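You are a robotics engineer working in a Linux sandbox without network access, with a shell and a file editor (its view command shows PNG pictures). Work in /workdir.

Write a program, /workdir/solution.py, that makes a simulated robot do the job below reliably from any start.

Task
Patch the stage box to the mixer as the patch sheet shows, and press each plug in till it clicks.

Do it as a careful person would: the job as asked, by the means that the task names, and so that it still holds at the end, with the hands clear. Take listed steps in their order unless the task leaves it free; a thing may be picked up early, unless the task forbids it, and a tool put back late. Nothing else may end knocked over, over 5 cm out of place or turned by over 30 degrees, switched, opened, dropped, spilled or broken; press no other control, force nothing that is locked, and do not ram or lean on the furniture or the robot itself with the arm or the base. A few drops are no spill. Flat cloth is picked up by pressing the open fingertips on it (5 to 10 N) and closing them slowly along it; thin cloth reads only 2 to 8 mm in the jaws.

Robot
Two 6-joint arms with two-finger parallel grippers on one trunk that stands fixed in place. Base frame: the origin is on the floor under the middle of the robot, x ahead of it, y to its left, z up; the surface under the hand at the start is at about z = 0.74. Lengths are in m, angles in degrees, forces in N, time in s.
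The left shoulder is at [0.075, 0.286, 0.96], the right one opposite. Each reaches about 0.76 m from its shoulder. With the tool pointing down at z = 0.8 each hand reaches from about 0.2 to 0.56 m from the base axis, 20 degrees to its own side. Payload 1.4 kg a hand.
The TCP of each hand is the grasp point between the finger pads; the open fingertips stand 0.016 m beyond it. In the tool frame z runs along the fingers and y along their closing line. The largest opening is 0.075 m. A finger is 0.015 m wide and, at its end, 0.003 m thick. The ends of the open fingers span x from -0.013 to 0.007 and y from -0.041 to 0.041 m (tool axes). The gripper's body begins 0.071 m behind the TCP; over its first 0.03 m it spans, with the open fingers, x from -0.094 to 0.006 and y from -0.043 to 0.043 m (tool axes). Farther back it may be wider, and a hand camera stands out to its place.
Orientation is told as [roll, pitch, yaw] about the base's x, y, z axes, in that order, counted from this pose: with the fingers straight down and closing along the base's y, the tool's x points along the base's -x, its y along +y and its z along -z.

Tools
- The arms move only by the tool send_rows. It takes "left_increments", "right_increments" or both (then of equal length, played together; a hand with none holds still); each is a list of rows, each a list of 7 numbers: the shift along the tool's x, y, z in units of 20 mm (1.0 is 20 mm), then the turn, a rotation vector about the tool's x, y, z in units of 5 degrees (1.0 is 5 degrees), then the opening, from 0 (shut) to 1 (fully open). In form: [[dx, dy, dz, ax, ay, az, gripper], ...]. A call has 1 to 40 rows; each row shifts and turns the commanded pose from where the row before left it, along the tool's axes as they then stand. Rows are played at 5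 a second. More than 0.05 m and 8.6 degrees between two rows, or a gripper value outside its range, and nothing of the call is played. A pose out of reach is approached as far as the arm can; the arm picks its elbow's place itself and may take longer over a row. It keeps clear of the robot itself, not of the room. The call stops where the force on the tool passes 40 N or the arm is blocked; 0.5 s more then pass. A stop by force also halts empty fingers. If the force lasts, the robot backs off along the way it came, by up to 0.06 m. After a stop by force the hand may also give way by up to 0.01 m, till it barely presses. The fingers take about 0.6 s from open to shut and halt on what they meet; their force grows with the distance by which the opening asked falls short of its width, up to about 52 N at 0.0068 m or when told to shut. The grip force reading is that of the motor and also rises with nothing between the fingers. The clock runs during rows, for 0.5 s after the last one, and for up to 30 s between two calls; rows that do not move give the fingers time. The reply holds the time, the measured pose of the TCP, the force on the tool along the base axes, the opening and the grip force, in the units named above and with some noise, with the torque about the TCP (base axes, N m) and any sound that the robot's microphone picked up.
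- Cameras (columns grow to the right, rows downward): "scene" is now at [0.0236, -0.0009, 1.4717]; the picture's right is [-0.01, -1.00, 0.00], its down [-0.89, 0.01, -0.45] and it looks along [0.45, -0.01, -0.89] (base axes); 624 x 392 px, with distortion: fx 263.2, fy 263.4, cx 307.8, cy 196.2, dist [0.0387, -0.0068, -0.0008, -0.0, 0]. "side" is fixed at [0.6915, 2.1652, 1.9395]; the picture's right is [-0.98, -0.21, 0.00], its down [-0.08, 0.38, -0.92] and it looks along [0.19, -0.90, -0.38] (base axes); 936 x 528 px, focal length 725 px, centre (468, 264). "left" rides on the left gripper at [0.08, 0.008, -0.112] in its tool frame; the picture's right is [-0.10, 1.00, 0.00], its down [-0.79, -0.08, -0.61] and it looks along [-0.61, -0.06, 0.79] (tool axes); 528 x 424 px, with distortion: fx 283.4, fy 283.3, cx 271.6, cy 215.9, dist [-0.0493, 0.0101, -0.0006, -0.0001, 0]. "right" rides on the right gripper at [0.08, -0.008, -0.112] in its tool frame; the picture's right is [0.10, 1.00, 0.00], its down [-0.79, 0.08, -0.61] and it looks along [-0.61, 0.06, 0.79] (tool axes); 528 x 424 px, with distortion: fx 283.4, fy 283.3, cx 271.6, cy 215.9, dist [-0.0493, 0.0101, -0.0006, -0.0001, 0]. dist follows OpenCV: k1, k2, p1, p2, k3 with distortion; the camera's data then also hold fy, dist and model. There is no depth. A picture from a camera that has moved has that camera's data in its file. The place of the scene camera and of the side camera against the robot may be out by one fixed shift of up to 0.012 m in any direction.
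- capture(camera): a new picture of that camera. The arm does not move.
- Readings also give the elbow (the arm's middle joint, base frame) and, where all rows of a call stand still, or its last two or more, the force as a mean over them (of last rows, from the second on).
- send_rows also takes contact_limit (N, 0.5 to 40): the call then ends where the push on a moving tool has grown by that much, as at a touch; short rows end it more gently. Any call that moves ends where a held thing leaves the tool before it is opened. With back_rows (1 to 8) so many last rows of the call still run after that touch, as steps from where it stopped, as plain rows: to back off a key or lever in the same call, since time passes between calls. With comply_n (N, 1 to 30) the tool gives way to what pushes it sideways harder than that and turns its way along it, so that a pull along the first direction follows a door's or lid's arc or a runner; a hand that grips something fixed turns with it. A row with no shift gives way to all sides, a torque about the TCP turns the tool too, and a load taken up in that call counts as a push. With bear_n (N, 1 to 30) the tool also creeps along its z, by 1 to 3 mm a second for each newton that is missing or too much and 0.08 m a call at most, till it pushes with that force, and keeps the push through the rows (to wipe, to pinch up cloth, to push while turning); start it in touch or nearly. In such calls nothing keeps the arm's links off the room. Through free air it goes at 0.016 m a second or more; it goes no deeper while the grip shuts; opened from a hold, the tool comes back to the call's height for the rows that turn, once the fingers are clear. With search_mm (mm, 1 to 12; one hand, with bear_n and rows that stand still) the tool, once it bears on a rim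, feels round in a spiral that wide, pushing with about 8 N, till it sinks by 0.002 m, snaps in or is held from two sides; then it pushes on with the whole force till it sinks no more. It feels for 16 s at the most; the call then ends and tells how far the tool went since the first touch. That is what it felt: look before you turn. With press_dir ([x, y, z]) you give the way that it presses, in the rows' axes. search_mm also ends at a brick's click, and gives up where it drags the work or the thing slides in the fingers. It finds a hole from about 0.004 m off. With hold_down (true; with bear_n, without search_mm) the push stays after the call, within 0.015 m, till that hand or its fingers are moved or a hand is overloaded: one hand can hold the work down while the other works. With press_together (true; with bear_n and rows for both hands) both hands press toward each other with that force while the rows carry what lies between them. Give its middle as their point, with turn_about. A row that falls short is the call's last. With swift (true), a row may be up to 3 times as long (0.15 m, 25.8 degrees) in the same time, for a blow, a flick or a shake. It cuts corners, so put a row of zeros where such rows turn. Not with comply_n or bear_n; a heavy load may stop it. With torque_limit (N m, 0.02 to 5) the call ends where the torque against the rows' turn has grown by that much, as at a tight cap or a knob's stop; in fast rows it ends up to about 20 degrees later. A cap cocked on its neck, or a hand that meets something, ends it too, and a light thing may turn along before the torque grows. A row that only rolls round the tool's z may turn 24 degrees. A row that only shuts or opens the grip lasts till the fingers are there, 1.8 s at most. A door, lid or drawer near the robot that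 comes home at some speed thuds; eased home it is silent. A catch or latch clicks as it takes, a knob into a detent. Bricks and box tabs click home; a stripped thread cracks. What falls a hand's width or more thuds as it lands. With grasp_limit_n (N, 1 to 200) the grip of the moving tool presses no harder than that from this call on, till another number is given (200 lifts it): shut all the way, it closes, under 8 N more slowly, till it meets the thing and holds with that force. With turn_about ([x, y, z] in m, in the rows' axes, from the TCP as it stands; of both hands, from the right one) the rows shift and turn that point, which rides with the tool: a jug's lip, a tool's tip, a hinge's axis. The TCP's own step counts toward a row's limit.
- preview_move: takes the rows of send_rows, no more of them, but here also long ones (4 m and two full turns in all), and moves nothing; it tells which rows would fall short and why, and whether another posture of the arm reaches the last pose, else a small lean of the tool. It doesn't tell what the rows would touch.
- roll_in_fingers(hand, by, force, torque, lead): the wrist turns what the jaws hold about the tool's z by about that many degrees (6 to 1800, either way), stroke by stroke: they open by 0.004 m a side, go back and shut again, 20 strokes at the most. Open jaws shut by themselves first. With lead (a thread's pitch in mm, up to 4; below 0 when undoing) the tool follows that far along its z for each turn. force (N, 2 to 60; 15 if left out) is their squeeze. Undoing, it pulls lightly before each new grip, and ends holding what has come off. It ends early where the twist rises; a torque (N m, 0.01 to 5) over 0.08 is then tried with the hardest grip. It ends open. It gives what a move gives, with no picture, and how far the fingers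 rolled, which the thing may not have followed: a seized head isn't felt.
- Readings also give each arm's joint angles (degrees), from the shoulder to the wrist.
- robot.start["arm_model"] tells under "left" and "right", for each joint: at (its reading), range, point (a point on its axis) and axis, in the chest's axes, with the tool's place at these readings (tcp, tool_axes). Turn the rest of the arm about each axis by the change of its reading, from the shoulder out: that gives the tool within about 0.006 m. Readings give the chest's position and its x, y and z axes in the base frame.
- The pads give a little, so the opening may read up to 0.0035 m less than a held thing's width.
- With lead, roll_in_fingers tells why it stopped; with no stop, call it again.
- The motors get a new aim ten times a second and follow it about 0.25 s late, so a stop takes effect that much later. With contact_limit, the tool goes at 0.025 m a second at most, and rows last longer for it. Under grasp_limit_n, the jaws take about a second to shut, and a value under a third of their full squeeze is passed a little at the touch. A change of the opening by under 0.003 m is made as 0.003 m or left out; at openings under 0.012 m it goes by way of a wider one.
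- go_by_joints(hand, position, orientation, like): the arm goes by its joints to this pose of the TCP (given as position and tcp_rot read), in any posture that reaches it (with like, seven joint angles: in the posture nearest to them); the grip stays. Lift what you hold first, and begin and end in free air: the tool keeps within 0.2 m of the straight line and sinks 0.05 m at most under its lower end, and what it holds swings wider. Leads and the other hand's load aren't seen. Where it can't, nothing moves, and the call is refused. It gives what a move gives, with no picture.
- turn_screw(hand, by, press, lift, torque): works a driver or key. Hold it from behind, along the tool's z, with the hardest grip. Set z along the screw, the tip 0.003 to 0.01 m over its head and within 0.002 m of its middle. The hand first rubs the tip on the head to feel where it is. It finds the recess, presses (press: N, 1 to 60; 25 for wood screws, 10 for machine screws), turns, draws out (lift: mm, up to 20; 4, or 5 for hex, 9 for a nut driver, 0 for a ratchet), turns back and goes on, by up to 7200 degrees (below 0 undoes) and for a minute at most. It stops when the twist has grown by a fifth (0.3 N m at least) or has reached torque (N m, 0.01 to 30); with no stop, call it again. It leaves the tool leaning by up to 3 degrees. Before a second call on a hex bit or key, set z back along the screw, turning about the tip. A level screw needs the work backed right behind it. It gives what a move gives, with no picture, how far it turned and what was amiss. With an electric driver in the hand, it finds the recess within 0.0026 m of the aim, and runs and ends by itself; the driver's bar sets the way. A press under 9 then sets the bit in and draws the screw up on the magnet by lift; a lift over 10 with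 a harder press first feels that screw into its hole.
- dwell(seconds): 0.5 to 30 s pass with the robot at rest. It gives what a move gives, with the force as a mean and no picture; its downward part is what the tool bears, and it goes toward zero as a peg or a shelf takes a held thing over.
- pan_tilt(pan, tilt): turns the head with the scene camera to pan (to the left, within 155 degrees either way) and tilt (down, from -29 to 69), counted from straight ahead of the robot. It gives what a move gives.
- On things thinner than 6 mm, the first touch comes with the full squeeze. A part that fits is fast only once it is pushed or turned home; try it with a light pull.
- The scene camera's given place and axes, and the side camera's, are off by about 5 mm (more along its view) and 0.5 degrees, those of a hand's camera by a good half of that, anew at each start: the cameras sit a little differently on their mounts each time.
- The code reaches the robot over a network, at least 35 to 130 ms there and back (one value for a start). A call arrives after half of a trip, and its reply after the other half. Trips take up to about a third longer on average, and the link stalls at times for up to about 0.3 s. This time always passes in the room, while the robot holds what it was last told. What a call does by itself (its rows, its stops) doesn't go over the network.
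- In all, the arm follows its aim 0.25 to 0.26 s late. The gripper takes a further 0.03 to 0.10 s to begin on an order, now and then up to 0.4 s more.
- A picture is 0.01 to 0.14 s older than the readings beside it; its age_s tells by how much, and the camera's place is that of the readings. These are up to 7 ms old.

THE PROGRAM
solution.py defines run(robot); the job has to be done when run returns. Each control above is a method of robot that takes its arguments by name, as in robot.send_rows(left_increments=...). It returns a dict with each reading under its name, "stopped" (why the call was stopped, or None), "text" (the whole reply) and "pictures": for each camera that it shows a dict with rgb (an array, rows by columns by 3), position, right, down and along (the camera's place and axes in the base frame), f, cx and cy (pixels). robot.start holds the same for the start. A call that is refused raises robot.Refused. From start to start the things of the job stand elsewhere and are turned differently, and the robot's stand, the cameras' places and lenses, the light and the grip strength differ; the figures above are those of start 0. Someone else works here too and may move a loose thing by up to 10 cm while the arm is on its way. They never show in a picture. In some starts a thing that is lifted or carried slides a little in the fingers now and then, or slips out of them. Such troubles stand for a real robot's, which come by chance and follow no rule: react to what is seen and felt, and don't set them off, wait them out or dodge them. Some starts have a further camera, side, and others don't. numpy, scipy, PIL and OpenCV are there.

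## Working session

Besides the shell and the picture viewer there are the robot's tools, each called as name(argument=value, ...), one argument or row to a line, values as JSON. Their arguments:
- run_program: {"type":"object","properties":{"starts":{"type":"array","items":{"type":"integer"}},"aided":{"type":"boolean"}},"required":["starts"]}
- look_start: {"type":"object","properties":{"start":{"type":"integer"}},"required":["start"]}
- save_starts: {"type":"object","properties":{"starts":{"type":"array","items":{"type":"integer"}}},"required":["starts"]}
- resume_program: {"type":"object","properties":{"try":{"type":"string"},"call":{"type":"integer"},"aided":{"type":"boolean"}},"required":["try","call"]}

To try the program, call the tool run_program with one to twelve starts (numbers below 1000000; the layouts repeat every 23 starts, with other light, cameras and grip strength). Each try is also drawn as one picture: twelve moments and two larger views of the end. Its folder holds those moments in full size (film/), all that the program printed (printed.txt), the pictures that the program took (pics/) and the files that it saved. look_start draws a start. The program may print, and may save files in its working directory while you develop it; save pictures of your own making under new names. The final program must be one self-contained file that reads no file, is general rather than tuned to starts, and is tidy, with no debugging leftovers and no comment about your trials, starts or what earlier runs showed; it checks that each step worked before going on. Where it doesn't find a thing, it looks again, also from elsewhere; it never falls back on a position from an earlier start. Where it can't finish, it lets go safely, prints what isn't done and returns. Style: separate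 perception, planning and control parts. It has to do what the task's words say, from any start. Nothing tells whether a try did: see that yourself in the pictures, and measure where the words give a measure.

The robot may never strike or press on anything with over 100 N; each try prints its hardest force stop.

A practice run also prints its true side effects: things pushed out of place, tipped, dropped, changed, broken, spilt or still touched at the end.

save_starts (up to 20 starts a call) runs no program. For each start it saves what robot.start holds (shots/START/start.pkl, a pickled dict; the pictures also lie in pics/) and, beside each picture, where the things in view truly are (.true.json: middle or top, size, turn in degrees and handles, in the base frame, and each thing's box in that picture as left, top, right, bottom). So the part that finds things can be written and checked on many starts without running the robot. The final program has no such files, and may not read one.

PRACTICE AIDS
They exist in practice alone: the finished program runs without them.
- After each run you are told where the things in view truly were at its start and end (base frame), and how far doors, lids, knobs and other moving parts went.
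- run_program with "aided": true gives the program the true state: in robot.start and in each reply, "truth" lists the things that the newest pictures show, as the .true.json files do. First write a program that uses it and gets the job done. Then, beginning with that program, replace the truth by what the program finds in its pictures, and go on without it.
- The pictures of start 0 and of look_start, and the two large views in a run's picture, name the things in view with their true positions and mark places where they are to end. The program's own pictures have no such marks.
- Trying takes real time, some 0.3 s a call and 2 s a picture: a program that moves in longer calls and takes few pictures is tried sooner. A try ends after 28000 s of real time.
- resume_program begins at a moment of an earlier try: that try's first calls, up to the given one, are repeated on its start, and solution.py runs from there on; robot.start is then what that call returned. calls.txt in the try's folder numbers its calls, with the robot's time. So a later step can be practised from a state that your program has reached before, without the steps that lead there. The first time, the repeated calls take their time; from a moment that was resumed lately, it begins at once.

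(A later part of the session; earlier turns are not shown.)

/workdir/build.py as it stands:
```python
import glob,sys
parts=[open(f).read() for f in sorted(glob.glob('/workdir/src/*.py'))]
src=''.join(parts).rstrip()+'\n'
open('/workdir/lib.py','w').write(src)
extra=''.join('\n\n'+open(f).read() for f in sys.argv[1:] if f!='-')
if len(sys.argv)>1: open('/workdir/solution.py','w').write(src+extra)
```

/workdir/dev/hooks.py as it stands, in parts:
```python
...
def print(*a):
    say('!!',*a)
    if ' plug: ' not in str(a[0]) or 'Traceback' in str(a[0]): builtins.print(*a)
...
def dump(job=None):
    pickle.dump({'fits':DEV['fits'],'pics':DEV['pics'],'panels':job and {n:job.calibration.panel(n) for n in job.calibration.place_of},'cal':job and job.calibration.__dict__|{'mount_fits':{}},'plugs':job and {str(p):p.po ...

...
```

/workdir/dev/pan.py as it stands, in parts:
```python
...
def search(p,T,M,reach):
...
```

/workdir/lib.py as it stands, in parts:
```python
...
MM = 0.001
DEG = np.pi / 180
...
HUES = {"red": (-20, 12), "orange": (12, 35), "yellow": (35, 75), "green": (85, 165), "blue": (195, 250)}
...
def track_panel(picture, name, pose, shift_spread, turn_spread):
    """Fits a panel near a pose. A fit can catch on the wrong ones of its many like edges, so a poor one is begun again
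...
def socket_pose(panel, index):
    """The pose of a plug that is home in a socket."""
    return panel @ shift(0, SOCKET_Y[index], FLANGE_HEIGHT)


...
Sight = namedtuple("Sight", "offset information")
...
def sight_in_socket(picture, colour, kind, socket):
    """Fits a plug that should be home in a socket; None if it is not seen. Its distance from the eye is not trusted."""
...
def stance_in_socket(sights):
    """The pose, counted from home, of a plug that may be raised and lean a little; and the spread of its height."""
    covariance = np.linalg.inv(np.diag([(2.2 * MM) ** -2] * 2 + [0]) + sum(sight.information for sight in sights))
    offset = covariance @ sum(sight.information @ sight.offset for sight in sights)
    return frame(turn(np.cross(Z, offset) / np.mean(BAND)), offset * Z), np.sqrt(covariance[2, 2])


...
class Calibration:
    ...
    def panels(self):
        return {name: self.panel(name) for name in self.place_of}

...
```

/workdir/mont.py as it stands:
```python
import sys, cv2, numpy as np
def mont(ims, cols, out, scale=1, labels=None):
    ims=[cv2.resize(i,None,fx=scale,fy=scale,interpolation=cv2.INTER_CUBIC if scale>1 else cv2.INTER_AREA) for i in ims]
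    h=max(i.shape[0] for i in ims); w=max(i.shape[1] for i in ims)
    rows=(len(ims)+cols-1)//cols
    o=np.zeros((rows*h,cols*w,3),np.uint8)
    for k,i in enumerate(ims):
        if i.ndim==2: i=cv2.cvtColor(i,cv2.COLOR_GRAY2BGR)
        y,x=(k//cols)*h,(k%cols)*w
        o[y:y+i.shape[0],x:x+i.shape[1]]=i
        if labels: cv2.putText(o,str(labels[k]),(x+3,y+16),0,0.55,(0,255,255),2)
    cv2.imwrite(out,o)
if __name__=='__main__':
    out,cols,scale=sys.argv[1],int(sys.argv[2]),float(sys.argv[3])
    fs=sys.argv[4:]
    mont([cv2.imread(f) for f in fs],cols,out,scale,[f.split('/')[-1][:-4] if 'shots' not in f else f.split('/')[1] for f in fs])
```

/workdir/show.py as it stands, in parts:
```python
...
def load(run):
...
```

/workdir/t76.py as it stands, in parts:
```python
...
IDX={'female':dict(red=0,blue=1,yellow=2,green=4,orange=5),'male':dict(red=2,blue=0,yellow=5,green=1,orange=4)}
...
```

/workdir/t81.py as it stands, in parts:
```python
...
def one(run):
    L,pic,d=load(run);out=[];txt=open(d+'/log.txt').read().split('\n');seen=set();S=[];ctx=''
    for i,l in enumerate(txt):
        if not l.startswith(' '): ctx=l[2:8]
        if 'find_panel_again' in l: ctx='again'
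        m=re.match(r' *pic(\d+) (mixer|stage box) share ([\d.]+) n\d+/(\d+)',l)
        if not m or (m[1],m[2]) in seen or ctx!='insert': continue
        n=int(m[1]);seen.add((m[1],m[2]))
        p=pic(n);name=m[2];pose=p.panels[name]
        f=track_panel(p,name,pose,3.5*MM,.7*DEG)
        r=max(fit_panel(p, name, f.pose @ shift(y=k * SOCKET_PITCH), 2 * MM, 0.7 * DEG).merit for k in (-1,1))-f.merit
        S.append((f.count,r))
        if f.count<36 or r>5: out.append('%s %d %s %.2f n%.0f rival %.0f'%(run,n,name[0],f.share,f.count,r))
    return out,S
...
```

View /workdir/v/a.png

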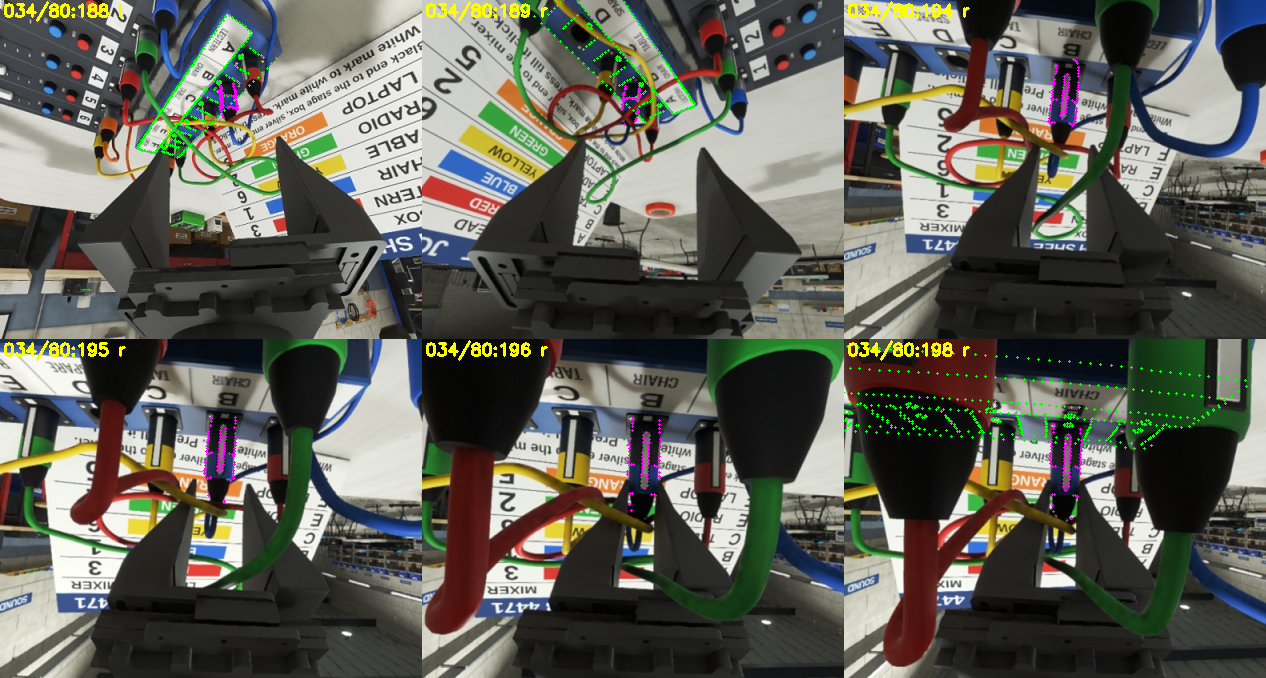

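View /workdir/runs/041_start109/film.png

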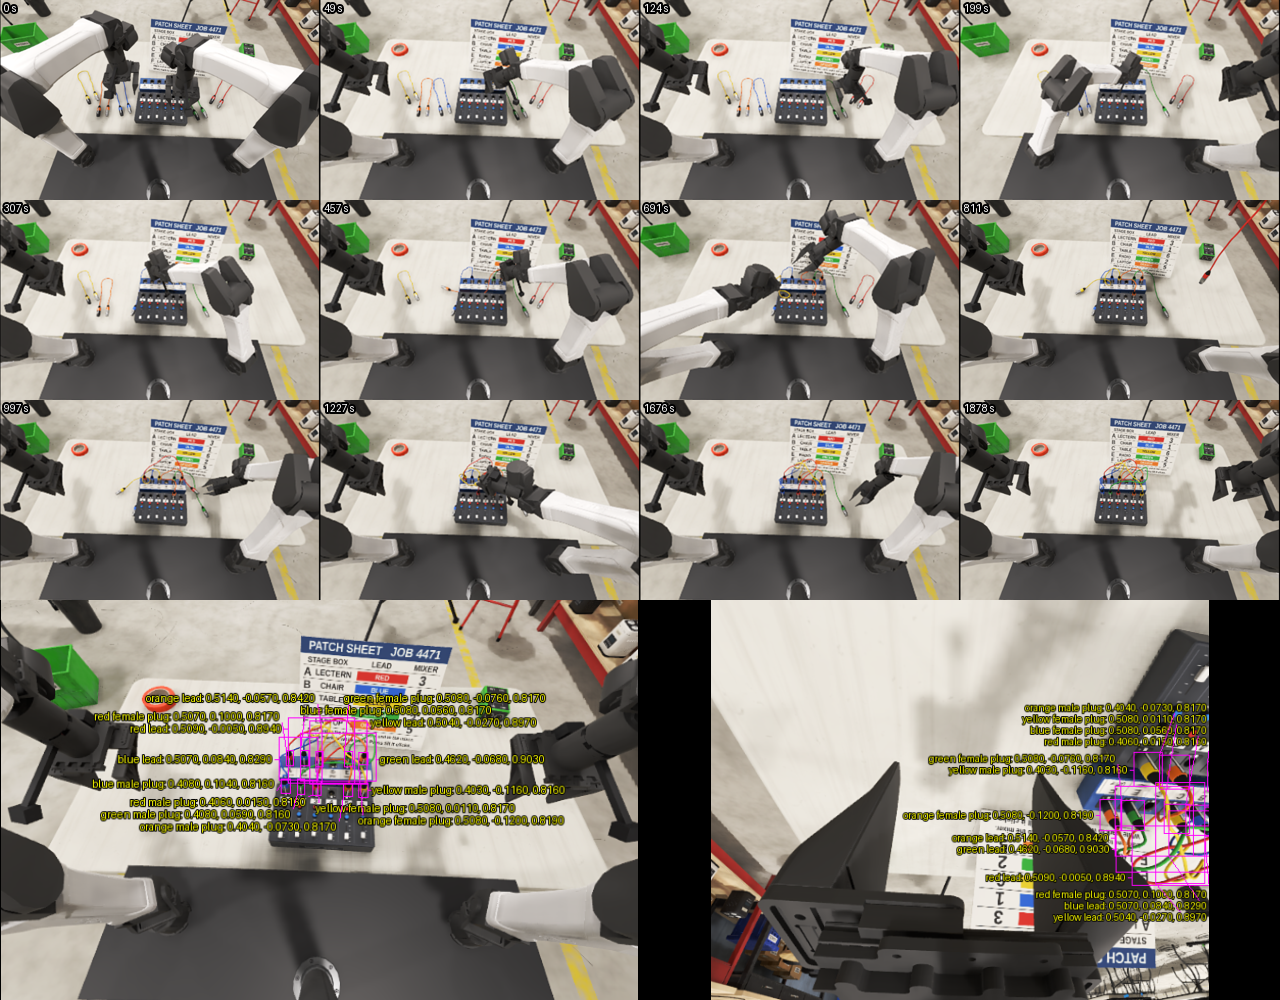

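```bash
cd /workdir && grep -v "sight \[" runs/039_start82/log.txt | grep -n -A200 "not home" | grep -v " fit \| share " | cut -c1-220 | head -90
```

```text
45: !! blue female plug: not home in its socket
46-> pick blue female plug call31 t1756 cpu10
47- > locate blue female plug call31 t1756 cpu10
60-  look_into_sockets {'blue female plug': np.float64(7.0)}
61- picks ['3.4 left R34 b32 f0 o32', '3.7 right R34 b32 f15 o32']
62- follow lag [ 5.  -3.6  7.3] F [-2.4  0.6  0.3]
64- settle [ 2.   0.3 -0.6  0.   0.4  0.1]
66- settle [ 0.5 -0.9 -0.6  0.2  0.3  0.2]
68- study_grasp left R35 b31 f-2 w18.5
69-> insert blue female plug call60 t1826 cpu14
71- study_grasp left R35 b32 f-2 w18.5
74- sight_socket tip [-1.8  0.1 -2.3] tilt [-7.5 -6.1 -0.8] F [-2.1  1.   2. ]
75- > drive_home blue female plug call61 t1826 cpu14
76-  press 10N [-3.3  1.4  5.2 -0.2  0.4 -0.3]
77-  press 14N [-3.8  1.9  3.8  0.3  0.9 -0.1]
78-  #64 left {} t1833 F [-1.2  0.6 18.6] w 0.0182   []
79-  press 18N [-5.   2.5 -2.3  0.6  1.1 -0.2]
80-  #65 left {} t1835 F [ 0.3 -2.2 22.9] w 0.0182   []
81-  press 22N [-7.1  4.2 -4.6  1.3  1.4 -0.3]
82-  #66 left {} t1836 F [-1.5  0.9 25.4] w 0.0182   []
83-  press 26N [-9.3  5.7 -8.8  1.8  1.9 -0.2]
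84-  #67 left {} t1837 F [-3.8  1.7 28.3] w 0.0182   []
85-  press 30N [-10.4   6.5 -11.5   2.2   2.1  -0.2]
86-  #68 left {} t1838 F [-3.2  1.4 32.4] w 0.0182   []
87-  press 34N [-11.1   7.  -12.    2.5   2.2  -0.1]
88-  #69 left {} t1839 F [-3.7  0.9 35.3] w 0.0182   []
89-  press 38N [-11.5   8.2 -14.3   2.8   2.4  -0.1]
90-  RELAX [ 5.7 -8.9 12.3] None []
91-  press 0N [-2.1  1.2 -0.7  0.8  0.2 -0. ]
93-  study_grasp left R34 b31 f-0 w18.2
95-  sight_socket tip [  0.1  -0.  -10.2] tilt [-0.3 -0.4  0.4] F [ 6.1 -6.3  3.2]
96- follow FAILED lag [ -0.7   8.1 -12.7   1.6   1.3   0.4] left miss [11.5  4.  34.6 -1.5  1.8  0.9] goal [473.5 -15.2 870.2] q [ 37.1  42.   74.   40.  103.   29.4] now [ 36.4  47.5  72.   38.8 103.3  28.4]
97-> inspect () call98 t1868 cpu14
113- look_into_sockets {'red male plug': np.float64(0.1), 'blue male plug': np.float64(0.4), 'yellow male plug': np.float64(0.7), 'green male plug': np.float64(0.2), 'orange male plug': np.float64(1.3)}
136- look_into_sockets {'red female plug': np.float64(-0.3), 'yellow female plug': np.float64(0.2), 'green female plug': np.float64(0.0), 'orange female plug': np.float64(2.7), 'blue female plug': np.float64(0.8)}
137: !! orange female plug: not home in its socket
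138-> pick orange female plug call124 t1942 cpu21
139- > locate orange female plug call124 t1942 cpu21
152-  look_into_sockets {'orange female plug': np.float64(2.5)}
153- picks ['1.2 right R32 b19 f30 o32', '1.3 right R34 b32 f30 o32']
155- settle [ 0.4  0.3 -0.3 -0.2 -0.  -0. ]
157- settle [-0.2  0.7  0.2 -0.1  0.  -0. ]
159- study_grasp right R32 b19 f29 w18.5
160-> insert orange female plug call152 t2004 cpu24
162- study_grasp right R33 b19 f29 w18.5
164- sight_socket tip [ 0.4  0.3 -9. ] tilt [-0.7 -0.  -0. ] F [0.8 1.  0.7]
165- > drive_home orange female plug call153 t2004 cpu24
166-  press 10N [-0.5 -0.9 -0.4 -0.4  0.4 -0.3]
167-  press 14N [-1.4 -1.5 -3.  -0.5  0.5 -0.3]
168-  press 18N [-2.8 -2.6 -4.3 -0.6  0.8 -0.3]
169-  #157 right {} t2010 F [ 1.5  1.5 19.7] w 0.0185   []
170-  press 22N [-3.7 -1.8 -5.3 -0.5  0.9 -0.2]
171-  #158 right {} t2011 F [ 0.6  1.6 21.7] w 0.0185   []
172-  press 26N [-5.9 -2.9 -7.3 -0.7  1.5 -0.2]
173-  #159 right {} t2012 F [ 2.9  1.5 26.1] w 0.0185   []
174-  press 30N [-7.3 -3.2 -9.8 -0.8  1.8 -0.1]
175-  #160 right {} t2013 F [-0.3 -1.  27.3] w 0.0185   []
176-  press 34N [ -8.7  -3.7 -12.9  -0.9   1.9  -0. ]
177-  #161 right {} t2015 F [ 2.2  1.9 31.2] w 0.0185   []
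178-  press 38N [ -8.9  -4.4 -14.   -0.8   2.1  -0.1]
179-  RELAX [ 8.2  2.2 12.7] None []
180-  press 0N [ 0.3  0.7 -1.7  0.  -0.1 -0. ]
182-  study_grasp right R32 b20 f30 w18.5
184-  sight_socket tip [  0.1   0.2 -11.2] tilt [-0.7  0.4  0.1] F [1.6 0.  4.2]
185- follow FAILED lag [ -6.9  -2.  -14.1  -0.6   2.5  -0.2] right miss [10.1 -0.2 41.5 -0.1  1.7  0.2] goal [ 457.8 -206.2  876.9] q [15.3 24.7 97.3 36.2 87.1 -7.2] now [15.3 30.5 98.7 30.7 87.2 -7.1]
186-!! orange female plug: no free way for the right arm
187-> recover orange female plug call168 t2022 cpu25
188-> inspect () call181 t2036 cpu25
201- look_into_sockets {'red male plug': np.float64(-0.3), 'blue male plug': np.float64(0.5), 'yellow male plug': np.float64(0.7), 'green male plug': np.float64(0.2), 'orange male plug': np.float64(1.3)}
219- look_into_sockets {'red female plug': np.float64(0.3), 'yellow female plug': np.float64(-0.0), 'green female plug': np.float64(0.1), 'blue female plug': np.float64(0.6), 'orange female plug': np.float64(0.4)}
220-> withdraw () call199 t2085 cpu30
221-!! SEATED 10 oF1
```

```bash
cd /workdir && sed -n 596,640p runs/041_start109/log.txt | cut -c1-200; grep -n -B28 -A8 "STOP" runs/041_start112/log.txt | cut -c1-200 | head -70
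```

```text
 pic145 left fit blue male share 0.77 n42 sc2.9 fr0.71 st0 [-2.1  0.8  1.1  0.4  0.5 -0.4] 
 settle [ 0.9  1.8 -3.3 -0.4  0.5 -0.2]
 pic146 left fit blue male share 0.87 n29 sc2.1 fr0.47 st0 [ 0.6 -1.2  2.5 -1.  -0.4  0. ] 
 study_grasp left N-3 b106 f179 w18.3
> hand_over blue male plug call1140 t1356 cpu116
 next_hand_over R34 b32 f15 at [ 561.  -63. 1005.] gap 15
 pic147 left fit blue male share 0.87 n28 sc1.8 fr0.26 st0 [ 0.7  0.3 -0.5  1.3 -0.9  0.1] 
 study_grasp left N-2 b107 f178 w18.3
 pic148 right fit blue male share 0.76 n58 sc3.3 fr0.67 st1 [  3.3  -1.2   1.6  -1.6   0.4 -32.3] 
 settle [ 0.1  1.3  0.6 -0.2  0.   0. ]
 pic149 right fit blue male share 0.85 n65 sc3.5 fr0.70 st1 [ 0.4  0.3 -0.7 -0.1  0.6  0.8] 
 settle [-0.1  0.1 -0.2 -0.  -0.  -0.2]
!! blue male plug: the blue male plug is not in the right hand
> recover blue male plug call1176 t1412 cpu118
 #1183 right {} t1420 F [ 0.1 -0.2 -0.9] w 0.0316   ['heard: thud']
> pick blue male plug call1203 t1439 cpu118
 > locate blue male plug call1203 t1439 cpu118
   found blue male fr0.58 s0.81 n64 sc3.4 st1 [ 546.9 -179.6  744.1] [-1.   0.2  0.2]
  scan pic150 bm[ 526 -175  749]
  pic150 mixer share 0.95 n127/134 [-0.9  0.6 -2.1 -0.2  0.4  0.1]
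  pic150 stage box share 0.83 n81/98 [-1.4  1.  -1.5 -0.7 -0.6  0.3]
   found blue male fr0.68 s0.87 n57 sc3.0 st1 [ 544.4 -177.1  742.6] [-0.8  0.5  0.3]
  scan pic151 bm[ 525 -173  762]
  pic151 mixer share 0.00 n0/0 [0. 0. 0. 0. 0. 0.]
  pic151 stage box share 0.86 n41/48 [-2.8  0.5 -1.9  1.   0.9 -0.3]
 picks ['4.6 right N-3 b-75 f-60 o29', '7.6 right N19 b-75 f-48 o29']
 pic152 right fit blue male share 0.85 n50 sc3.4 fr0.59 st1 [  3.5  -8.1   2.  -15.8 -10.2  -1.7] 
 #1214 right {} t1466 F [-0.2  0.6  1.2] w 0.0288   ['the right forearm leant on something, up to 9 N']
 follow lag [ 5.1  1.9 10.5] F [-0.2  0.6  1.2]
!! blue male plug: the right hand did not get to its place
> recover blue male plug call1214 t1466 cpu126
 #1215 right {} t1467 F [-1.6  0.1  0.4] w 0.0319   ['the right forearm leant on something, up to 6 N']
> pick blue male plug call1216 t1468 cpu127
 > locate blue male plug call1216 t1468 cpu127
!! blue male plug: the blue male plug is nowhere to be seen
> recover blue male plug call1217 t1470 cpu132
> pick blue male plug call1217 t1470 cpu132
 > locate blue male plug call1217 t1470 cpu132
!! blue male plug: the blue male plug is nowhere to be seen
> recover blue male plug call1217 t1470 cpu136
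> pick blue male plug call1217 t1470 cpu136
 > locate blue male plug call1217 t1470 cpu136
   found blue male fr0.56 s0.91 n52 sc3.2 st1 [ 551.6 -172.7  734.5] [-0.8  0.3  0.5]
  scan pic153 bm[ 527 -173  763]
   found blue male fr0.56 s0.86 n68 sc3.8 st1 [ 547.2 -177.7  735.8] [-0.8  0.3  0.5]
345- pic99 right fit yellow female share 0.94 n70 sc3.4 fr0.26 st1 [ 0.6  0.1 -0.6  0.2  0.2 -0.4] 
346- study_grasp right R33 b33 f0 w18.2
347- > try_socket yellow female plug call643 t834 cpu82
348-  pic100 right fit yellow female share 0.94 n56 sc3.5 fr0.22 st1 [-0.4  0.  -0.2 -0.1  0.7  0.4] 
349-  study_grasp right R33 b33 f-0 w18.2
350-  pic100 stage box share 0.96 n176/184 [ 0.1 -1.  -0.9 -0.   0.1 -0.3]
351-  sight_socket tip [-0.6  1.5 19.3] tilt [-0.   0.6  0.7] F [3.5 2.4 0. ]
352-  settle [-0.4 -0.2  0.1  0.  -0.   0. ]
353-  pic101 right fit yellow female share 0.92 n55 sc3.5 fr0.18 st1 [-0.3 -0.   0.3 -0.  -0.3  0.2] 
354-  study_grasp right R33 b33 f-0 w18.2
355-  pic101 stage box share 0.95 n186/194 [ 0.1 -0.9 -1.2 -0.   0.1 -0.3]
356-  sight_socket tip [-0.6 -0.4  6.6] tilt [-0.  -0.4  0.1] F [-1.3 -0.4  1.6]
357-  settle [-3.3  1.1 -2.2 -0.1 -0.6 -0.1]
358-  pic102 right fit yellow female share 0.92 n55 sc3.5 fr0.17 st1 [-0.2 -0.   0.2  0.1 -0.1 -0.2] 
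359-  study_grasp right R33 b33 f-0 w18.2
360-  pic102 stage box share 0.95 n177/186 [-0.6  0.7 -1.8  0.   0.2 -0.1]
361-  sight_socket tip [ 2.3 -1.   4.9] tilt [ 0.  -0.8 -0.3] F [-0.8 -0.1  4.9]
362-  settle [-4.   0.8 -2.8 -0.1 -0.4  0.1]
363-  pic103 right fit yellow female share 0.92 n55 sc3.5 fr0.17 st1 [-0.  -0.   0.1 -0.  -0.1  0. ] 
364-  study_grasp right R33 b33 f-0 w18.2
365-  pic103 stage box share 0.95 n175/184 [-1.5  1.7 -2.5  0.1  0.4  0.1]
366-  sight_socket tip [ 2.6 -0.4  5.9] tilt [-0.  -0.8 -0.3] F [-3.3 -1.4  4.9]
367-  settle [-5.2 -3.1 -0.1  0.5 -1.1  0.2]
368-  pic104 right fit yellow female share 0.94 n56 sc3.5 fr0.16 st1 [-0.1 -0.  -0.2 -0.1  0.6 -0.1] 
369-  study_grasp right R33 b33 f-0 w18.2
370-  pic104 stage box share 0.94 n168/180 [-2.2  3.2 -2.8  0.2  0.4  0.1]
371-  sight_socket tip [ 5.2 -4.9  3.7] tilt [-0.5 -0.7 -0.8] F [ 0.7 -1.5  9.1]
372-  follow lag [ 6.3 -4.4  5.8] F [-0.3 -1.7 10.1]
373:  #672 right {} t860 F [-0.2  0.6  0. ] w 0.0182 STOP stopped in row 3 (right hand): the force on the tool passed its limit at 40 N (the readings are from after the stop); the commanded pose is no
374-  press 3N [13.  -6.7 17.9 -0.5 -2.8 -1.1]
375-  press 8N [ 8.2 -4.7 13.3 -0.4 -1.5 -0.7]
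376-  pic105 right fit yellow female share 0.86 n52 sc3.5 fr0.15 st1 [-0.3 -0.1  0.1 -0.1  0.   0. ] 
377-  study_grasp right R33 b34 f-0 w18.2
378-  pic105 stage box share 0.93 n158/170 [-3.6  2.6 -3.5  0.1  0.6  0.3]
379-  sight_socket tip [ 9.  -4.5  1.3] tilt [-0.4 -1.8 -0.8] F [ 1.8 -0.4  8. ]
380-  press 0N [ 9.  -2.  15.7 -0.1 -1.8 -0.6]
381- > try_socket yellow female plug call676 t866 cpu83
```

```bash
cd /workdir && grep -h -A8 "RELAX" runs/0{32,34,35,40,41}_start*/log.txt | grep "RELAX\|follow\|press\|settle\|^--" | cut -c1-170 | head -120
```

```text
 RELAX [-13.1  30.1 -53.8] None []
 follow FAILED lag [-17.2  24.5 -46.9   7.3   7.9   2.1] left miss [ 95.6  27.2 156.8  33.5 -50.   62.2] goal [401.6 230.6 933.3] q [-16.8  10.7 132.9  18.9  33.2  95.8] 
  RELAX [-16.3  28.  -38.7] None []
  follow FAILED lag [-13.7  17.9 -18.5   1.9   2.1   0.1] left miss [ 35.  124.6  40.1  -8.4  -2.1   8.5] goal [ 421.2   75.9 1069.4] q [ 41.1 -10.6 122.7   7.3 128.7  83
 RELAX [-16.2  27.8 -35. ] None []
 follow FAILED lag [ -8.5  10.8 -18.8   2.1   2.8   0.5] left miss [-115.3   54.9  -76.6  -31.2  -25.2   34.6] goal [440.7 -29.7 999.7] q [ 41.4  17.5 136.9 -57.6 106.6 1
   follow lag [  7.9  -9.2 -16.7] F [-4.9  2.8 -1.1]
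 RELAX [-12.3  16.  -19. ] None []
 follow FAILED lag [  7.2 -18.5  33.2  -3.6  -5.9  -2.7] left miss [-124.3   72.8  -80.7   23.9  -51.1   37. ] goal [ 518.1  103.9 1010.2] q [  4.3  35.5  74.   54.9  38.
   follow lag [10.6 -2.2 -8.4] F [-1.7  6.5 -5. ]
 RELAX [ -1.7   9.3 -26.9] None []
 follow FAILED lag [  5.5 -11.7  26.8   0.8  -6.1  -2.7] left miss [  85.6  -29.4 -139.3   53.6   15.4   41.5] goal [427.9 230.1 790.6] q [-10.   46.2  99.5  48.3  55.   
  follow lag [ -7.8   2.7 -10.1] F [-3.1  3.3 -6.6]
 follow FAILED lag [-1.5 -3.6 24.5 -0.3 -5.5 -2.7] left miss [  -0.9 -123.1  -82.9   13.7   -2.3    8.6] goal [391.5 108.8 918.7] q [  5.6  13.  139.7 -14.8  40.   95.3] 
--
   RELAX [ 6.5 -0.9 12.6] None []
   press 0N [-1.8  0.  -1.4  0.5  0.5 -0.3]
 follow lag [ -5.5   0.6 -11.9] F [ 1.4 -1.2  0.4]
 follow lag [-1.   1.4 -8. ] F [ 1.4 -0.9  1.3]
--
   RELAX [ 7.8 -1.5 13.2] None []
   press 0N [-1.5 -0.1  0.7  0.5  0.2 -0.4]
 follow FAILED lag [ -7.9   1.  -13.8   1.1   2.1  -0.7] left miss [14.1 -3.5 37.6  0.2  2.2 -0.1] goal [392.  -96.5 869.4] q [ 55.2  33.6  93.6   6.  102.6  15.6] now [ 
--
   RELAX [ 8.8  1.1 14.1] None []
   press 0N [ 1.3  0.5 -2.4  0.1  0.1 -0.4]
 follow lag [ -7.2  -0.8 -12.8] F [ 2.4  0.6 -0.8]
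--
   RELAX [ 6.7  1.1 13.6] None []
   press 0N [-0.5  0.4 -0.7  0.1  0.3 -0.1]
 follow lag [ -4.1  -1.  -13.3] F [6.  2.  0.1]
--
   RELAX [ 5.6 -3.  12.3] None []
   press 0N [-0.3  1.3 -0.2  0.6 -0.2 -0.2]
 follow lag [ -4.2   2.  -12.5] F [ 1.8 -0.9  0. ]
--
  RELAX [ 0.6  1.3 12.1] None ['stops so far: 2, the hardest at 40 N']
  press 0N [ -0.6  -0.  -13.7  -0.7  -0.2   0.5]
  press 10N [  3.   -3.6 -24.4  -1.8  -1.    0.3]
  press 14N [  2.4  -4.4 -25.1  -2.1  -0.8   0.2]
--
   RELAX [ 9.2 -1.8 15.3] None ['stops so far: 3, the hardest at 123 N']
   press 0N [-3.8 -0.2 -1.6  0.   1.  -0.3]
 follow FAILED lag [ -6.2   2.1 -13.8   1.    2.5   0.1] left miss [17.7 -3.1 37.1  0.7  3.  -0.1] goal [464.6 128.9 865.4] q [ 22.3  15.4 127.8 -15.6  83.8  -5.6] now [ 
--
   RELAX [ 6.4 -1.2 14.2] None []
   press 0N [-0.8 -0.4 -0.5  0.2  0.5 -0.2]
 follow lag [ -4.4   2.8 -13.9] F [ 1.1 -0.7 -0.9]
 follow lag [-1.9  0.6 -8.3] F [-2.7 -2.5 -4.3]
--
   RELAX [ 6.2 -1.1 13. ] None []
   press 0N [-0.8 -0.8 -0.5 -0.1  0.1 -0.4]
 follow lag [ -4.2   1.8 -13.4] F [ 1.5 -0.8 -0.7]
```

```bash
cd /workdir && sed -n 130,250p src/60_space.py; sed -n 1,12p runs/041_start109/calls.txt | cut -c1-200; grep -n "go_by" runs/041_start109/calls.txt | head -3 | cut -c1-300
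```

```text
        depth, points = 0.05 - self.height(posture), np.concatenate([posture.points, posture.load], 1)
        for plug in self.seated:
            offset = points - plug.socket(self.calibration)[:3, 3]
            depth = np.maximum(depth, np.minimum(0.145 - offset[..., 2], 0.14 - np.hypot(offset[..., 0], offset[..., 1])).max(1))
        return np.maximum(depth, 0.3 * self.depth_in_arches(posture.tool))

    def pushing_aim(self, hand, pose, point, force):
        """The aim, in joints as read, at which the soft arm stands at a pose and pushes with a force through a point of
        its tool; and how far that aim keeps from the robot's body, into which the robot would not follow it."""
        joints = self.calibration.read_joints(hand, solve_joints(hand, pose)[0])
        points = apply(forward(hand, joints + 1e-5 * np.eye(7, 6, -1)), point)
        aim = np.clip(joints + (points[1:] - points[0]) @ force / 1e-5 / JOINT_STIFFNESS, JOINT_LOW, JOINT_HIGH)
        gripper = Posture(hand, aim, HELD_OPENING).points
        return aim, min(solid.gap(gripper).min() for solid in ROBOT_BODY)


def joint_line(a, b, step):
    count = max(1, int(np.ceil(np.abs((b - a) * (1.5, 1.5, 1.5, 1, 1, 1)).max() / step)))
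    return a + np.arange(1, count + 1)[:, None] / count * (b - a)


def plan_route(room, hand, start, goal, opening, other, grasp=None, leash=None):
    """Joint angles to pass through on the way to the goal, clear of the room and of the other arm's posture."""
    def measures(joints):
        posture = Posture(hand, joints, opening, grasp)
        gap = np.minimum(np.minimum(room.gap(posture), room.height(posture)), posture.gap_to_arm(other))
        overreach = np.zeros(len(gap))
        if leash is not None:
            tails = apply(posture.tool @ inverse(grasp), TAIL * Z)
            overreach = np.maximum(np.linalg.norm(tails - leash.point, axis=-1) - leash.length + 0.01, 0)
        return gap, room.depth_in_cords(posture), overreach

    def raised(pose, height):
        """The pose lifted to a height, and pointed outward as far as the arm needs to get there."""
        across = unit(np.cross(pose[:3, 3] - arm_base(hand), Z))
        poses = frame(turn_about(across, np.arange(0, 50, 8) * DEG) @ pose[:3, :3], pose[:3, 3] + max(height - pose[2, 3], 0.02) * Z)
        return poses[np.argmax(solve_joints(hand, poses)[1] > 5 * DEG)]

    end_gaps, _, end_overreach = measures(np.array([start, goal]))
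    first, last = forward(hand, start), forward(hand, goal)
    middle, table = forward(hand, (start + goal) / 2), room.calibration.table()
    drawn_back = first @ shift(z=-0.06), last @ shift(z=-0.06)
    options = [[], drawn_back[:1], drawn_back[1:]]
    for height in table + np.array([0.15, 0.22, 0.29]):
        options += [[raised(first, height)], [raised(last, height)], [raised(middle, height)],
                    [raised(first, height), raised(last, height)]]
    random, plain = np.random.default_rng(0), len(options)
    for poses in [[middle], [first, last], drawn_back[:1], drawn_back, [first], [first, middle, last]] * 20:
        options.append([frame(position=random.normal((0, 0.03 * SIDE[hand], 0.05), 0.05)) @ pose
                        @ frame(turn(random.normal(0, 0.2, 3))) for pose in poses])
    best, least = None, np.inf
    for number, vias in enumerate(options):
        if number >= plain and least < np.inf and not best[1]:
            break
        joints, margins = solve_joints(hand, np.array(vias).reshape(-1, 4, 4))
        corners = [start, *joints, goal]
        length = np.linalg.norm(np.diff(corners, axis=0), axis=1).sum()
        if (margins < 3 * DEG).any() or length > least:
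            continue
        path = np.vstack([joint_line(a, b, 5 * DEG) for a, b in zip(corners, corners[1:])])
        gap, depth, overreach = measures(path)
        tools = forward(hand, path)
        allowed = np.min([max(end_gap, -5 * MM) + 0.15 * separation(end, tools)[0] - 2 * MM
                          for end, end_gap in zip((first, last), end_gaps)] + [np.full(len(path), 0.025)], 0)
        stretch = max(overreach.max() - end_overreach.max(), 0)
        crowding = np.maximum(allowed - gap, 0).max()
        sideways = np.linalg.norm(np.diff(np.vstack([first[:2, 3], tools[:, :2, 3]]), axis=0), axis=1)
        cost = length + depth @ (1.5 + 400 * sideways) + 60 * stretch + 200 * crowding
        if (gap > np.minimum(allowed, 6 * MM)).all() and cost < least:
            best, least = (corners[1:], crowding > 5 * MM or stretch > 0.02), cost
    if best is None:
        raise Trouble(f"no free way for the {hand} arm")
    return best[0]


def plan_giving_way(room, hand, tool, lag, other, random):
    """Joint angles at which a hand is turned far the way that a cord has pulled it, so that the cord can slide off."""
    wish = 0.02 * unit(lag[0]), 55 * DEG * unit(unit(lag[1]) + random.normal(0, 0.3, 3))
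    changes = random.normal(0, 1, (2, 500, 3)) * random.uniform(0, 1, (500, 1))
    poses = frame(turn(wish[1] + 0.5 * changes[1]) @ tool[:3, :3], tool[:3, 3] + wish[0] + 0.03 * changes[0])
    joints, margins = solve_joints(hand, poses)
    posture = Posture(hand, joints, LEAVING_OPENING)
    gap = np.minimum(np.minimum(room.gap(posture), room.height(posture)), posture.gap_to_arm(other))
    return joints[np.argmin(np.linalg.norm(changes, axis=(0, 2)) + 9 * ramp(gap, 0.015, 0.005) + 9 * ramp(margins, 8 * DEG, 3 * DEG))]


GAZE = unit(np.array([-0.33, 0, 0.94]))


def camera_views(hand, target, distance, rotations):
    """Tool poses, one for each rotation, that show a point above the fingers in the hand's picture."""
    return frame(rotations, target - rotations @ CAMERA_MOUNT[hand][:3, 3] - distance * (rotations @ GAZE))


def plan_view(room, hand, target, distance, rotation, other):
    """Joint angles for a look at a point, as near as may be to the wished distance and tool rotation."""
    random, count = np.random.default_rng(0), 1200
    turns = random.normal(0, 1, (count, 3)) * np.linspace(0, 0.5, count)[:, None]
    swings, farther = random.uniform((-2, 0), (2, 1), (count, 2)).T * (np.arange(count) % [[2], [3]] > 0)
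    rotations = turn_about(Z, swings) @ rotation @ turn(turns)
    tools = camera_views(hand, target, (distance + 0.12 * farther ** 2)[:, None], rotations)
    joints, margins = solve_joints(hand, tools)
    costs = (np.linalg.norm(rotations @ GAZE - rotation @ GAZE, axis=1) + 0.3 * separation(frame(rotation), tools)[1]
             + 0.6 * farther ** 2 + ramp(margins, 15 * DEG, 4 * DEG))
    costs += behind_panels(room.calibration.panels(), apply(tools, CAMERA_MOUNT[hand][:3, 3]), target, 5 * MM)
    best, least = None, np.inf
    for batch in np.array_split([k for k in np.argsort(costs) if margins[k] > 6 * DEG], 8):
        if len(batch) and costs[batch[0]] < least:
            posture = Posture(hand, joints[batch], FULL_OPENING)
            gap = np.minimum(np.minimum(room.gap(posture), room.height(posture)), posture.gap_to_arm(other))
            totals = np.where(gap > 0.02, costs[batch] + 15 * room.depth_in_cords(posture), np.inf)
            if totals.min() < least:
                best, least = joints[batch[totals.argmin()]], totals.min()
    if best is None:
        raise Trouble(f"the {hand} hand cannot look there")
    return best


1 3.0 s send_rows
2 5.4 s send_rows
3 5.5 s capture
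4 7.9 s send_rows
5 9.3 s send_rows
6 10.3 s send_rows
7 10.4 s capture
8 12.9 s send_rows
9 14.3 s send_rows
10 15.6 s send_rows
11 16.8 s send_rows
12 16.8 s capture
147:147 207.2 s go_by_joints
261:261 332.6 s go_by_joints
375:375 465.8 s go_by_joints
```

```bash
cd /workdir && cat > t84.py <<'EOF'
import re,glob,numpy as np
rows=[]
for f in sorted(glob.glob('runs/03[245]_start*/log.txt')+glob.glob('runs/04[0-9]_start*/log.txt')):
    L=open(f).read().split('\n')
    idx=[i for i,l in enumerate(L) if '> try_socket' in l]
    for i in idx:
        j=i+1;tip=None
        while j<len(L) and L[j].startswith('  ') and 'press' not in L[j]:
            m=re.search(r'sight_socket tip \[([^\]]*)\].*F \[([^\]]*)\]',L[j])
            if m: tip=np.array(m.group(1).split(),float);F=np.array(m.group(2).split(),float)
            j+=1
        if j>=len(L) or 'press' not in L[j] or tip is None: continue
        k=j
        while k<len(L) and L[k].startswith('  '): k+=1
        ok=any('snap' in l for l in L[j:k]); stop=any('STOP' in l for l in L[j:k])
        rows.append((np.hypot(*tip[:2]),tip[2],ok,stop,f[5:-8],i))
rows.sort()
print(len(rows))
for lo,hi in ((0,1.3),(1.3,2),(2,3),(3,4),(4,99)):
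    r=[x for x in rows if lo<=x[0]<hi];print(lo,hi,len(r),sum(x[2] for x in r),sum(x[3] for x in r))
for r in rows:
    if r[0]>3: print('%.1f %.1f'%r[:2],*r[2:])
EOF
python3 t84.py
```

```text
694
0 1.3 627 576 6
1.3 2 28 17 2
2 3 18 3 4
3 4 11 0 2
4 99 10 0 1
3.1 4.4 False False 041_start111 685
3.3 2.6 False True 040_start110 1595
3.4 4.4 False False 040_start107 441
3.4 3.0 False False 040_start94 773
3.5 2.3 False False 040_start92 296
3.5 1.6 False False 040_start94 567
3.6 4.9 False True 034_start70 471
3.6 1.6 False False 040_start94 290
3.7 6.5 False False 035_start86 410
3.7 1.8 False False 040_start97 361
3.8 5.5 False False 034_start70 550
4.0 -2.2 False False 040_start110 751
4.6 7.3 False False 040_start110 1092
4.7 -4.2 False False 040_start110 1304
5.5 -2.0 False False 040_start110 1030
5.6 8.7 False False 041_start109 375
6.6 6.1 False False 040_start110 795
7.1 3.7 False False 041_start112 346
9.1 3.2 False True 040_start131 319
9.1 7.1 False False 040_start110 987
12.9 5.1 False False 040_start131 709
```

```bash
cd /workdir && cat t83.py; cat show.py | head -40; python3 build.py
```

```text
from t76 import *
run,colour,kind,n0=sys.argv[1:5]
L,pic,d=load(run);name=PANEL_OF[kind]
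for n in range(int(n0),len(L['pics'])+1):
    p=pic(n);s=socket_pose(p.panels[name],IDX[kind][colour]);b=apply(s,AT_BAND[:3,3])
    if np.linalg.norm(p.pose[:3,3]-b)>0.3 or not p.shows(b[None])[0]: continue
    f=track_panel(p,name,p.panels[name],5*MM,.7*DEG)
    if f.share<.65 or f.count<60: continue
    r=sight_in_socket(p,colour,kind,socket_pose(f.pose,IDX[kind][colour]))
    if r: st,sp=stance_in_socket([r]);print(n,r.offset*1000,'h %.1f +- %.1f'%(st[2,3]*1000,sp*1000),end=' | ')
print()
"""python3 show.py RUN pics... [-s scale] [-c cols] [-z (crop round the fit)] [-r raw]"""
from lib import *
import pickle,sys,glob,json
from mont import mont
def load(run):
    d=glob.glob(f'runs/{int(run):03d}_start*')[0] if str(run).isdigit() else glob.glob(f'runs/{run}*')[0]
    L=pickle.load(open(d+'/log.pkl','rb'))
    files=sorted((f for f in glob.glob(d+'/pics/*.png') if not f.split('/')[-1].startswith('000')),key=lambda f:int(f.split('/')[-1].split('_')[0]))
    files=[f for f in files if f.endswith(('left.png','right.png'))]
    def pic(n):
        f=files[n-1];j=json.load(open(f[:-4]+'.json'));m=L['pics'][n]
        p=Picture(dict(rgb=cv2.imread(f)[...,::-1],f=m['focal'][0],fy=m['focal'][1],cx=m['centre'][0],cy=m['centre'][1],dist=m['distortion'],right=X,down=Y,along=Z,position=np.zeros(3)))
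        p.pose,p.grippers,p.hand,p.read,p.n=m['pose'],m['grippers'],m['hand'],m['read'],n;p.tool=p.grippers[0][1];p.panels=m.get('panels') or {k:([v]+[f[4] for f in L['fits'] if f[0]=='panel' and f[3]==k and f[1]<=n])[-1] for k,v in L['panels'].items()}
        return p
    return L,pic,d
def dots(im,px,sc,col):
    for q in px: cv2.circle(im,tuple(int(round(x)) for x in np.clip((q+.5)*sc-.5,-50,5000)),1,col,-1)
if __name__=='__main__':
    a=sys.argv[2:];opt=lambda k,d:float(a.pop(a.index(k)+1)) if k in a else d
    sc=opt('-s',1.5);cols=int(opt('-c',2));zoom='-z' in a;raw='-r' in a
    ns=[]
    for x in a:
        if x[0]!='-': ns+=list(range(int(x.split(':')[0]),int(x.split(':')[-1])+1))
    L,pic,d=load(sys.argv[1]);ims=[]
    for n in ns:
        p=pic(n);im=cv2.resize(np.ascontiguousarray(p.rgb[...,::-1]),None,fx=sc,fy=sc,interpolation=cv2.INTER_CUBIC);c=np.array([264,150])
        for f in L['fits']:
            if f[1]!=n: continue
            p.pose=f[2]
            if f[0]=='plug':
                if not raw: dots(im,p.project(apply(f[5],plug_edges(p,f[5],f[3],f[4],f[6])[:,:3])),sc,(255,0,255))
                if f[7] is not None:
                    c=p.project(apply(f[7],20*MM*Z))
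                    if not raw: dots(im,p.project(apply(f[7],np.linspace(-.011,.057,8)[:,None]*Z)),sc,(0,255,255))
            elif not raw: dots(im,p.project(apply(f[4],PANEL_EDGES[f[3]][:,:3])),sc,(0,255,0))
        if zoom:
            x,y=(np.clip(c,(110,110),(418,314))*sc).astype(int);r=int(110*sc);im=im[y-r:y+r,x-r:x+r]
        ims.append(im)
    mont(ims,cols,'v/a.png',1,[f'{n} {L["pics"][n]["hand"]}' for n in ns])
```

```bash
cd /workdir && cat > t85.py <<'EOF'
from t76 import *
import re
out={}
for d in sorted(glob.glob('runs/04[01]_start*')):
    T=open(d+'/log.txt').read()
    if '> inspect' not in T: continue
    T=T[T.rindex('> inspect'):]
    L,pic,_=load(d[5:])
    for n,name in re.findall(r'pic(\d+) (mixer|stage box) share',T):
        p=pic(int(n));f=track_panel(p,name,p.panels[name],5*MM,.7*DEG);kind='male' if name=='mixer' else 'female'
        for colour in HUES:
            r=sight_in_socket(p,colour,kind,socket_pose(f.pose,IDX[kind][colour]))
            if r: out.setdefault((d[5:],colour,kind),[]).append(tuple(r))
pickle.dump(out,open('t85.pkl','wb'))
EOF
time python3 t85.py; cat > t86.py <<'EOF'
from lib import *
import pickle
out=pickle.load(open('t85.pkl','rb'))
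S={k:[(stance_in_socket([Sight(*s) for s in v[:n]])[0][2,3]*1000,stance_in_socket([Sight(*s) for s in v[:n]])[1]*1000) for n in range(1,len(v)+1)] for k,v in out.items()}
for n in range(6):
    a=np.array([v[n] for v in S.values() if len(v)>n]);print(n+1,len(a),'h',np.percentile(a[:,0],[5,25,50,75,95]).round(2),'spread',np.percentile(a[:,1],[5,50,95]).round(2))
for k,v in S.items():
    if max(h for h,s in v[1:] or v)>1.3: print(k,' '.join('%.1f(%.1f)'%x for x in v))
EOF
python3 t86.py
```

```text
1 230 h [-0.7  -0.12  0.34  0.84  1.46] spread [1.53 2.01 2.76]
2 230 h [-0.28  0.07  0.32  0.52  1.09] spread [0.57 0.69 1.  ]
3 82 h [-0.18  0.17  0.35  0.63  1.49] spread [0.5  0.61 0.9 ]
4 21 h [-0.12  0.16  0.33  0.88  2.31] spread [0.45 0.58 0.78]
5 16 h [-0.11  0.16  0.73  1.45  2.48] spread [0.42 0.53 0.66]
6 6 h [-0.07  0.23  0.71  1.62  2.8 ] spread [0.41 0.45 0.52]
('040_start103', 'orange', 'female') 2.1(1.6) 1.3(0.9) 1.2(0.8)
('040_start107', 'orange', 'female') 2.6(1.8) 1.9(1.0) 1.6(0.8) 1.8(0.7) 2.0(0.5) 1.9(0.4)
('040_start107', 'green', 'female') 2.3(1.8) 2.1(0.9) 2.2(0.8) 2.3(0.8) 2.3(0.6)
('040_start123', 'green', 'female') -6.3(2.6) -0.3(1.5) 1.5(1.0)
('040_start92', 'blue', 'female') 1.7(2.2) 1.7(0.6)
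('040_start99', 'blue', 'male') 1.0(2.4) 1.5(0.7) 1.4(0.7)
('041_start105', 'blue', 'male') 1.5(2.6) 1.5(0.8) 1.1(0.7)
('041_start109', 'orange', 'female') 1.2(3.2) 1.6(1.0) 1.7(0.8) 2.0(0.6) 2.1(0.5)
('041_start91', 'yellow', 'male') 1.9(1.7) 1.4(0.9) 1.1(0.7)
('041_start91', 'blue', 'female') -1.1(2.6) 3.4(0.7) 3.4(0.6) 3.2(0.5) 3.0(0.5) 3.1(0.4)
real	1m14.826s
user	1m14.424s
sys	0m0.412s
```

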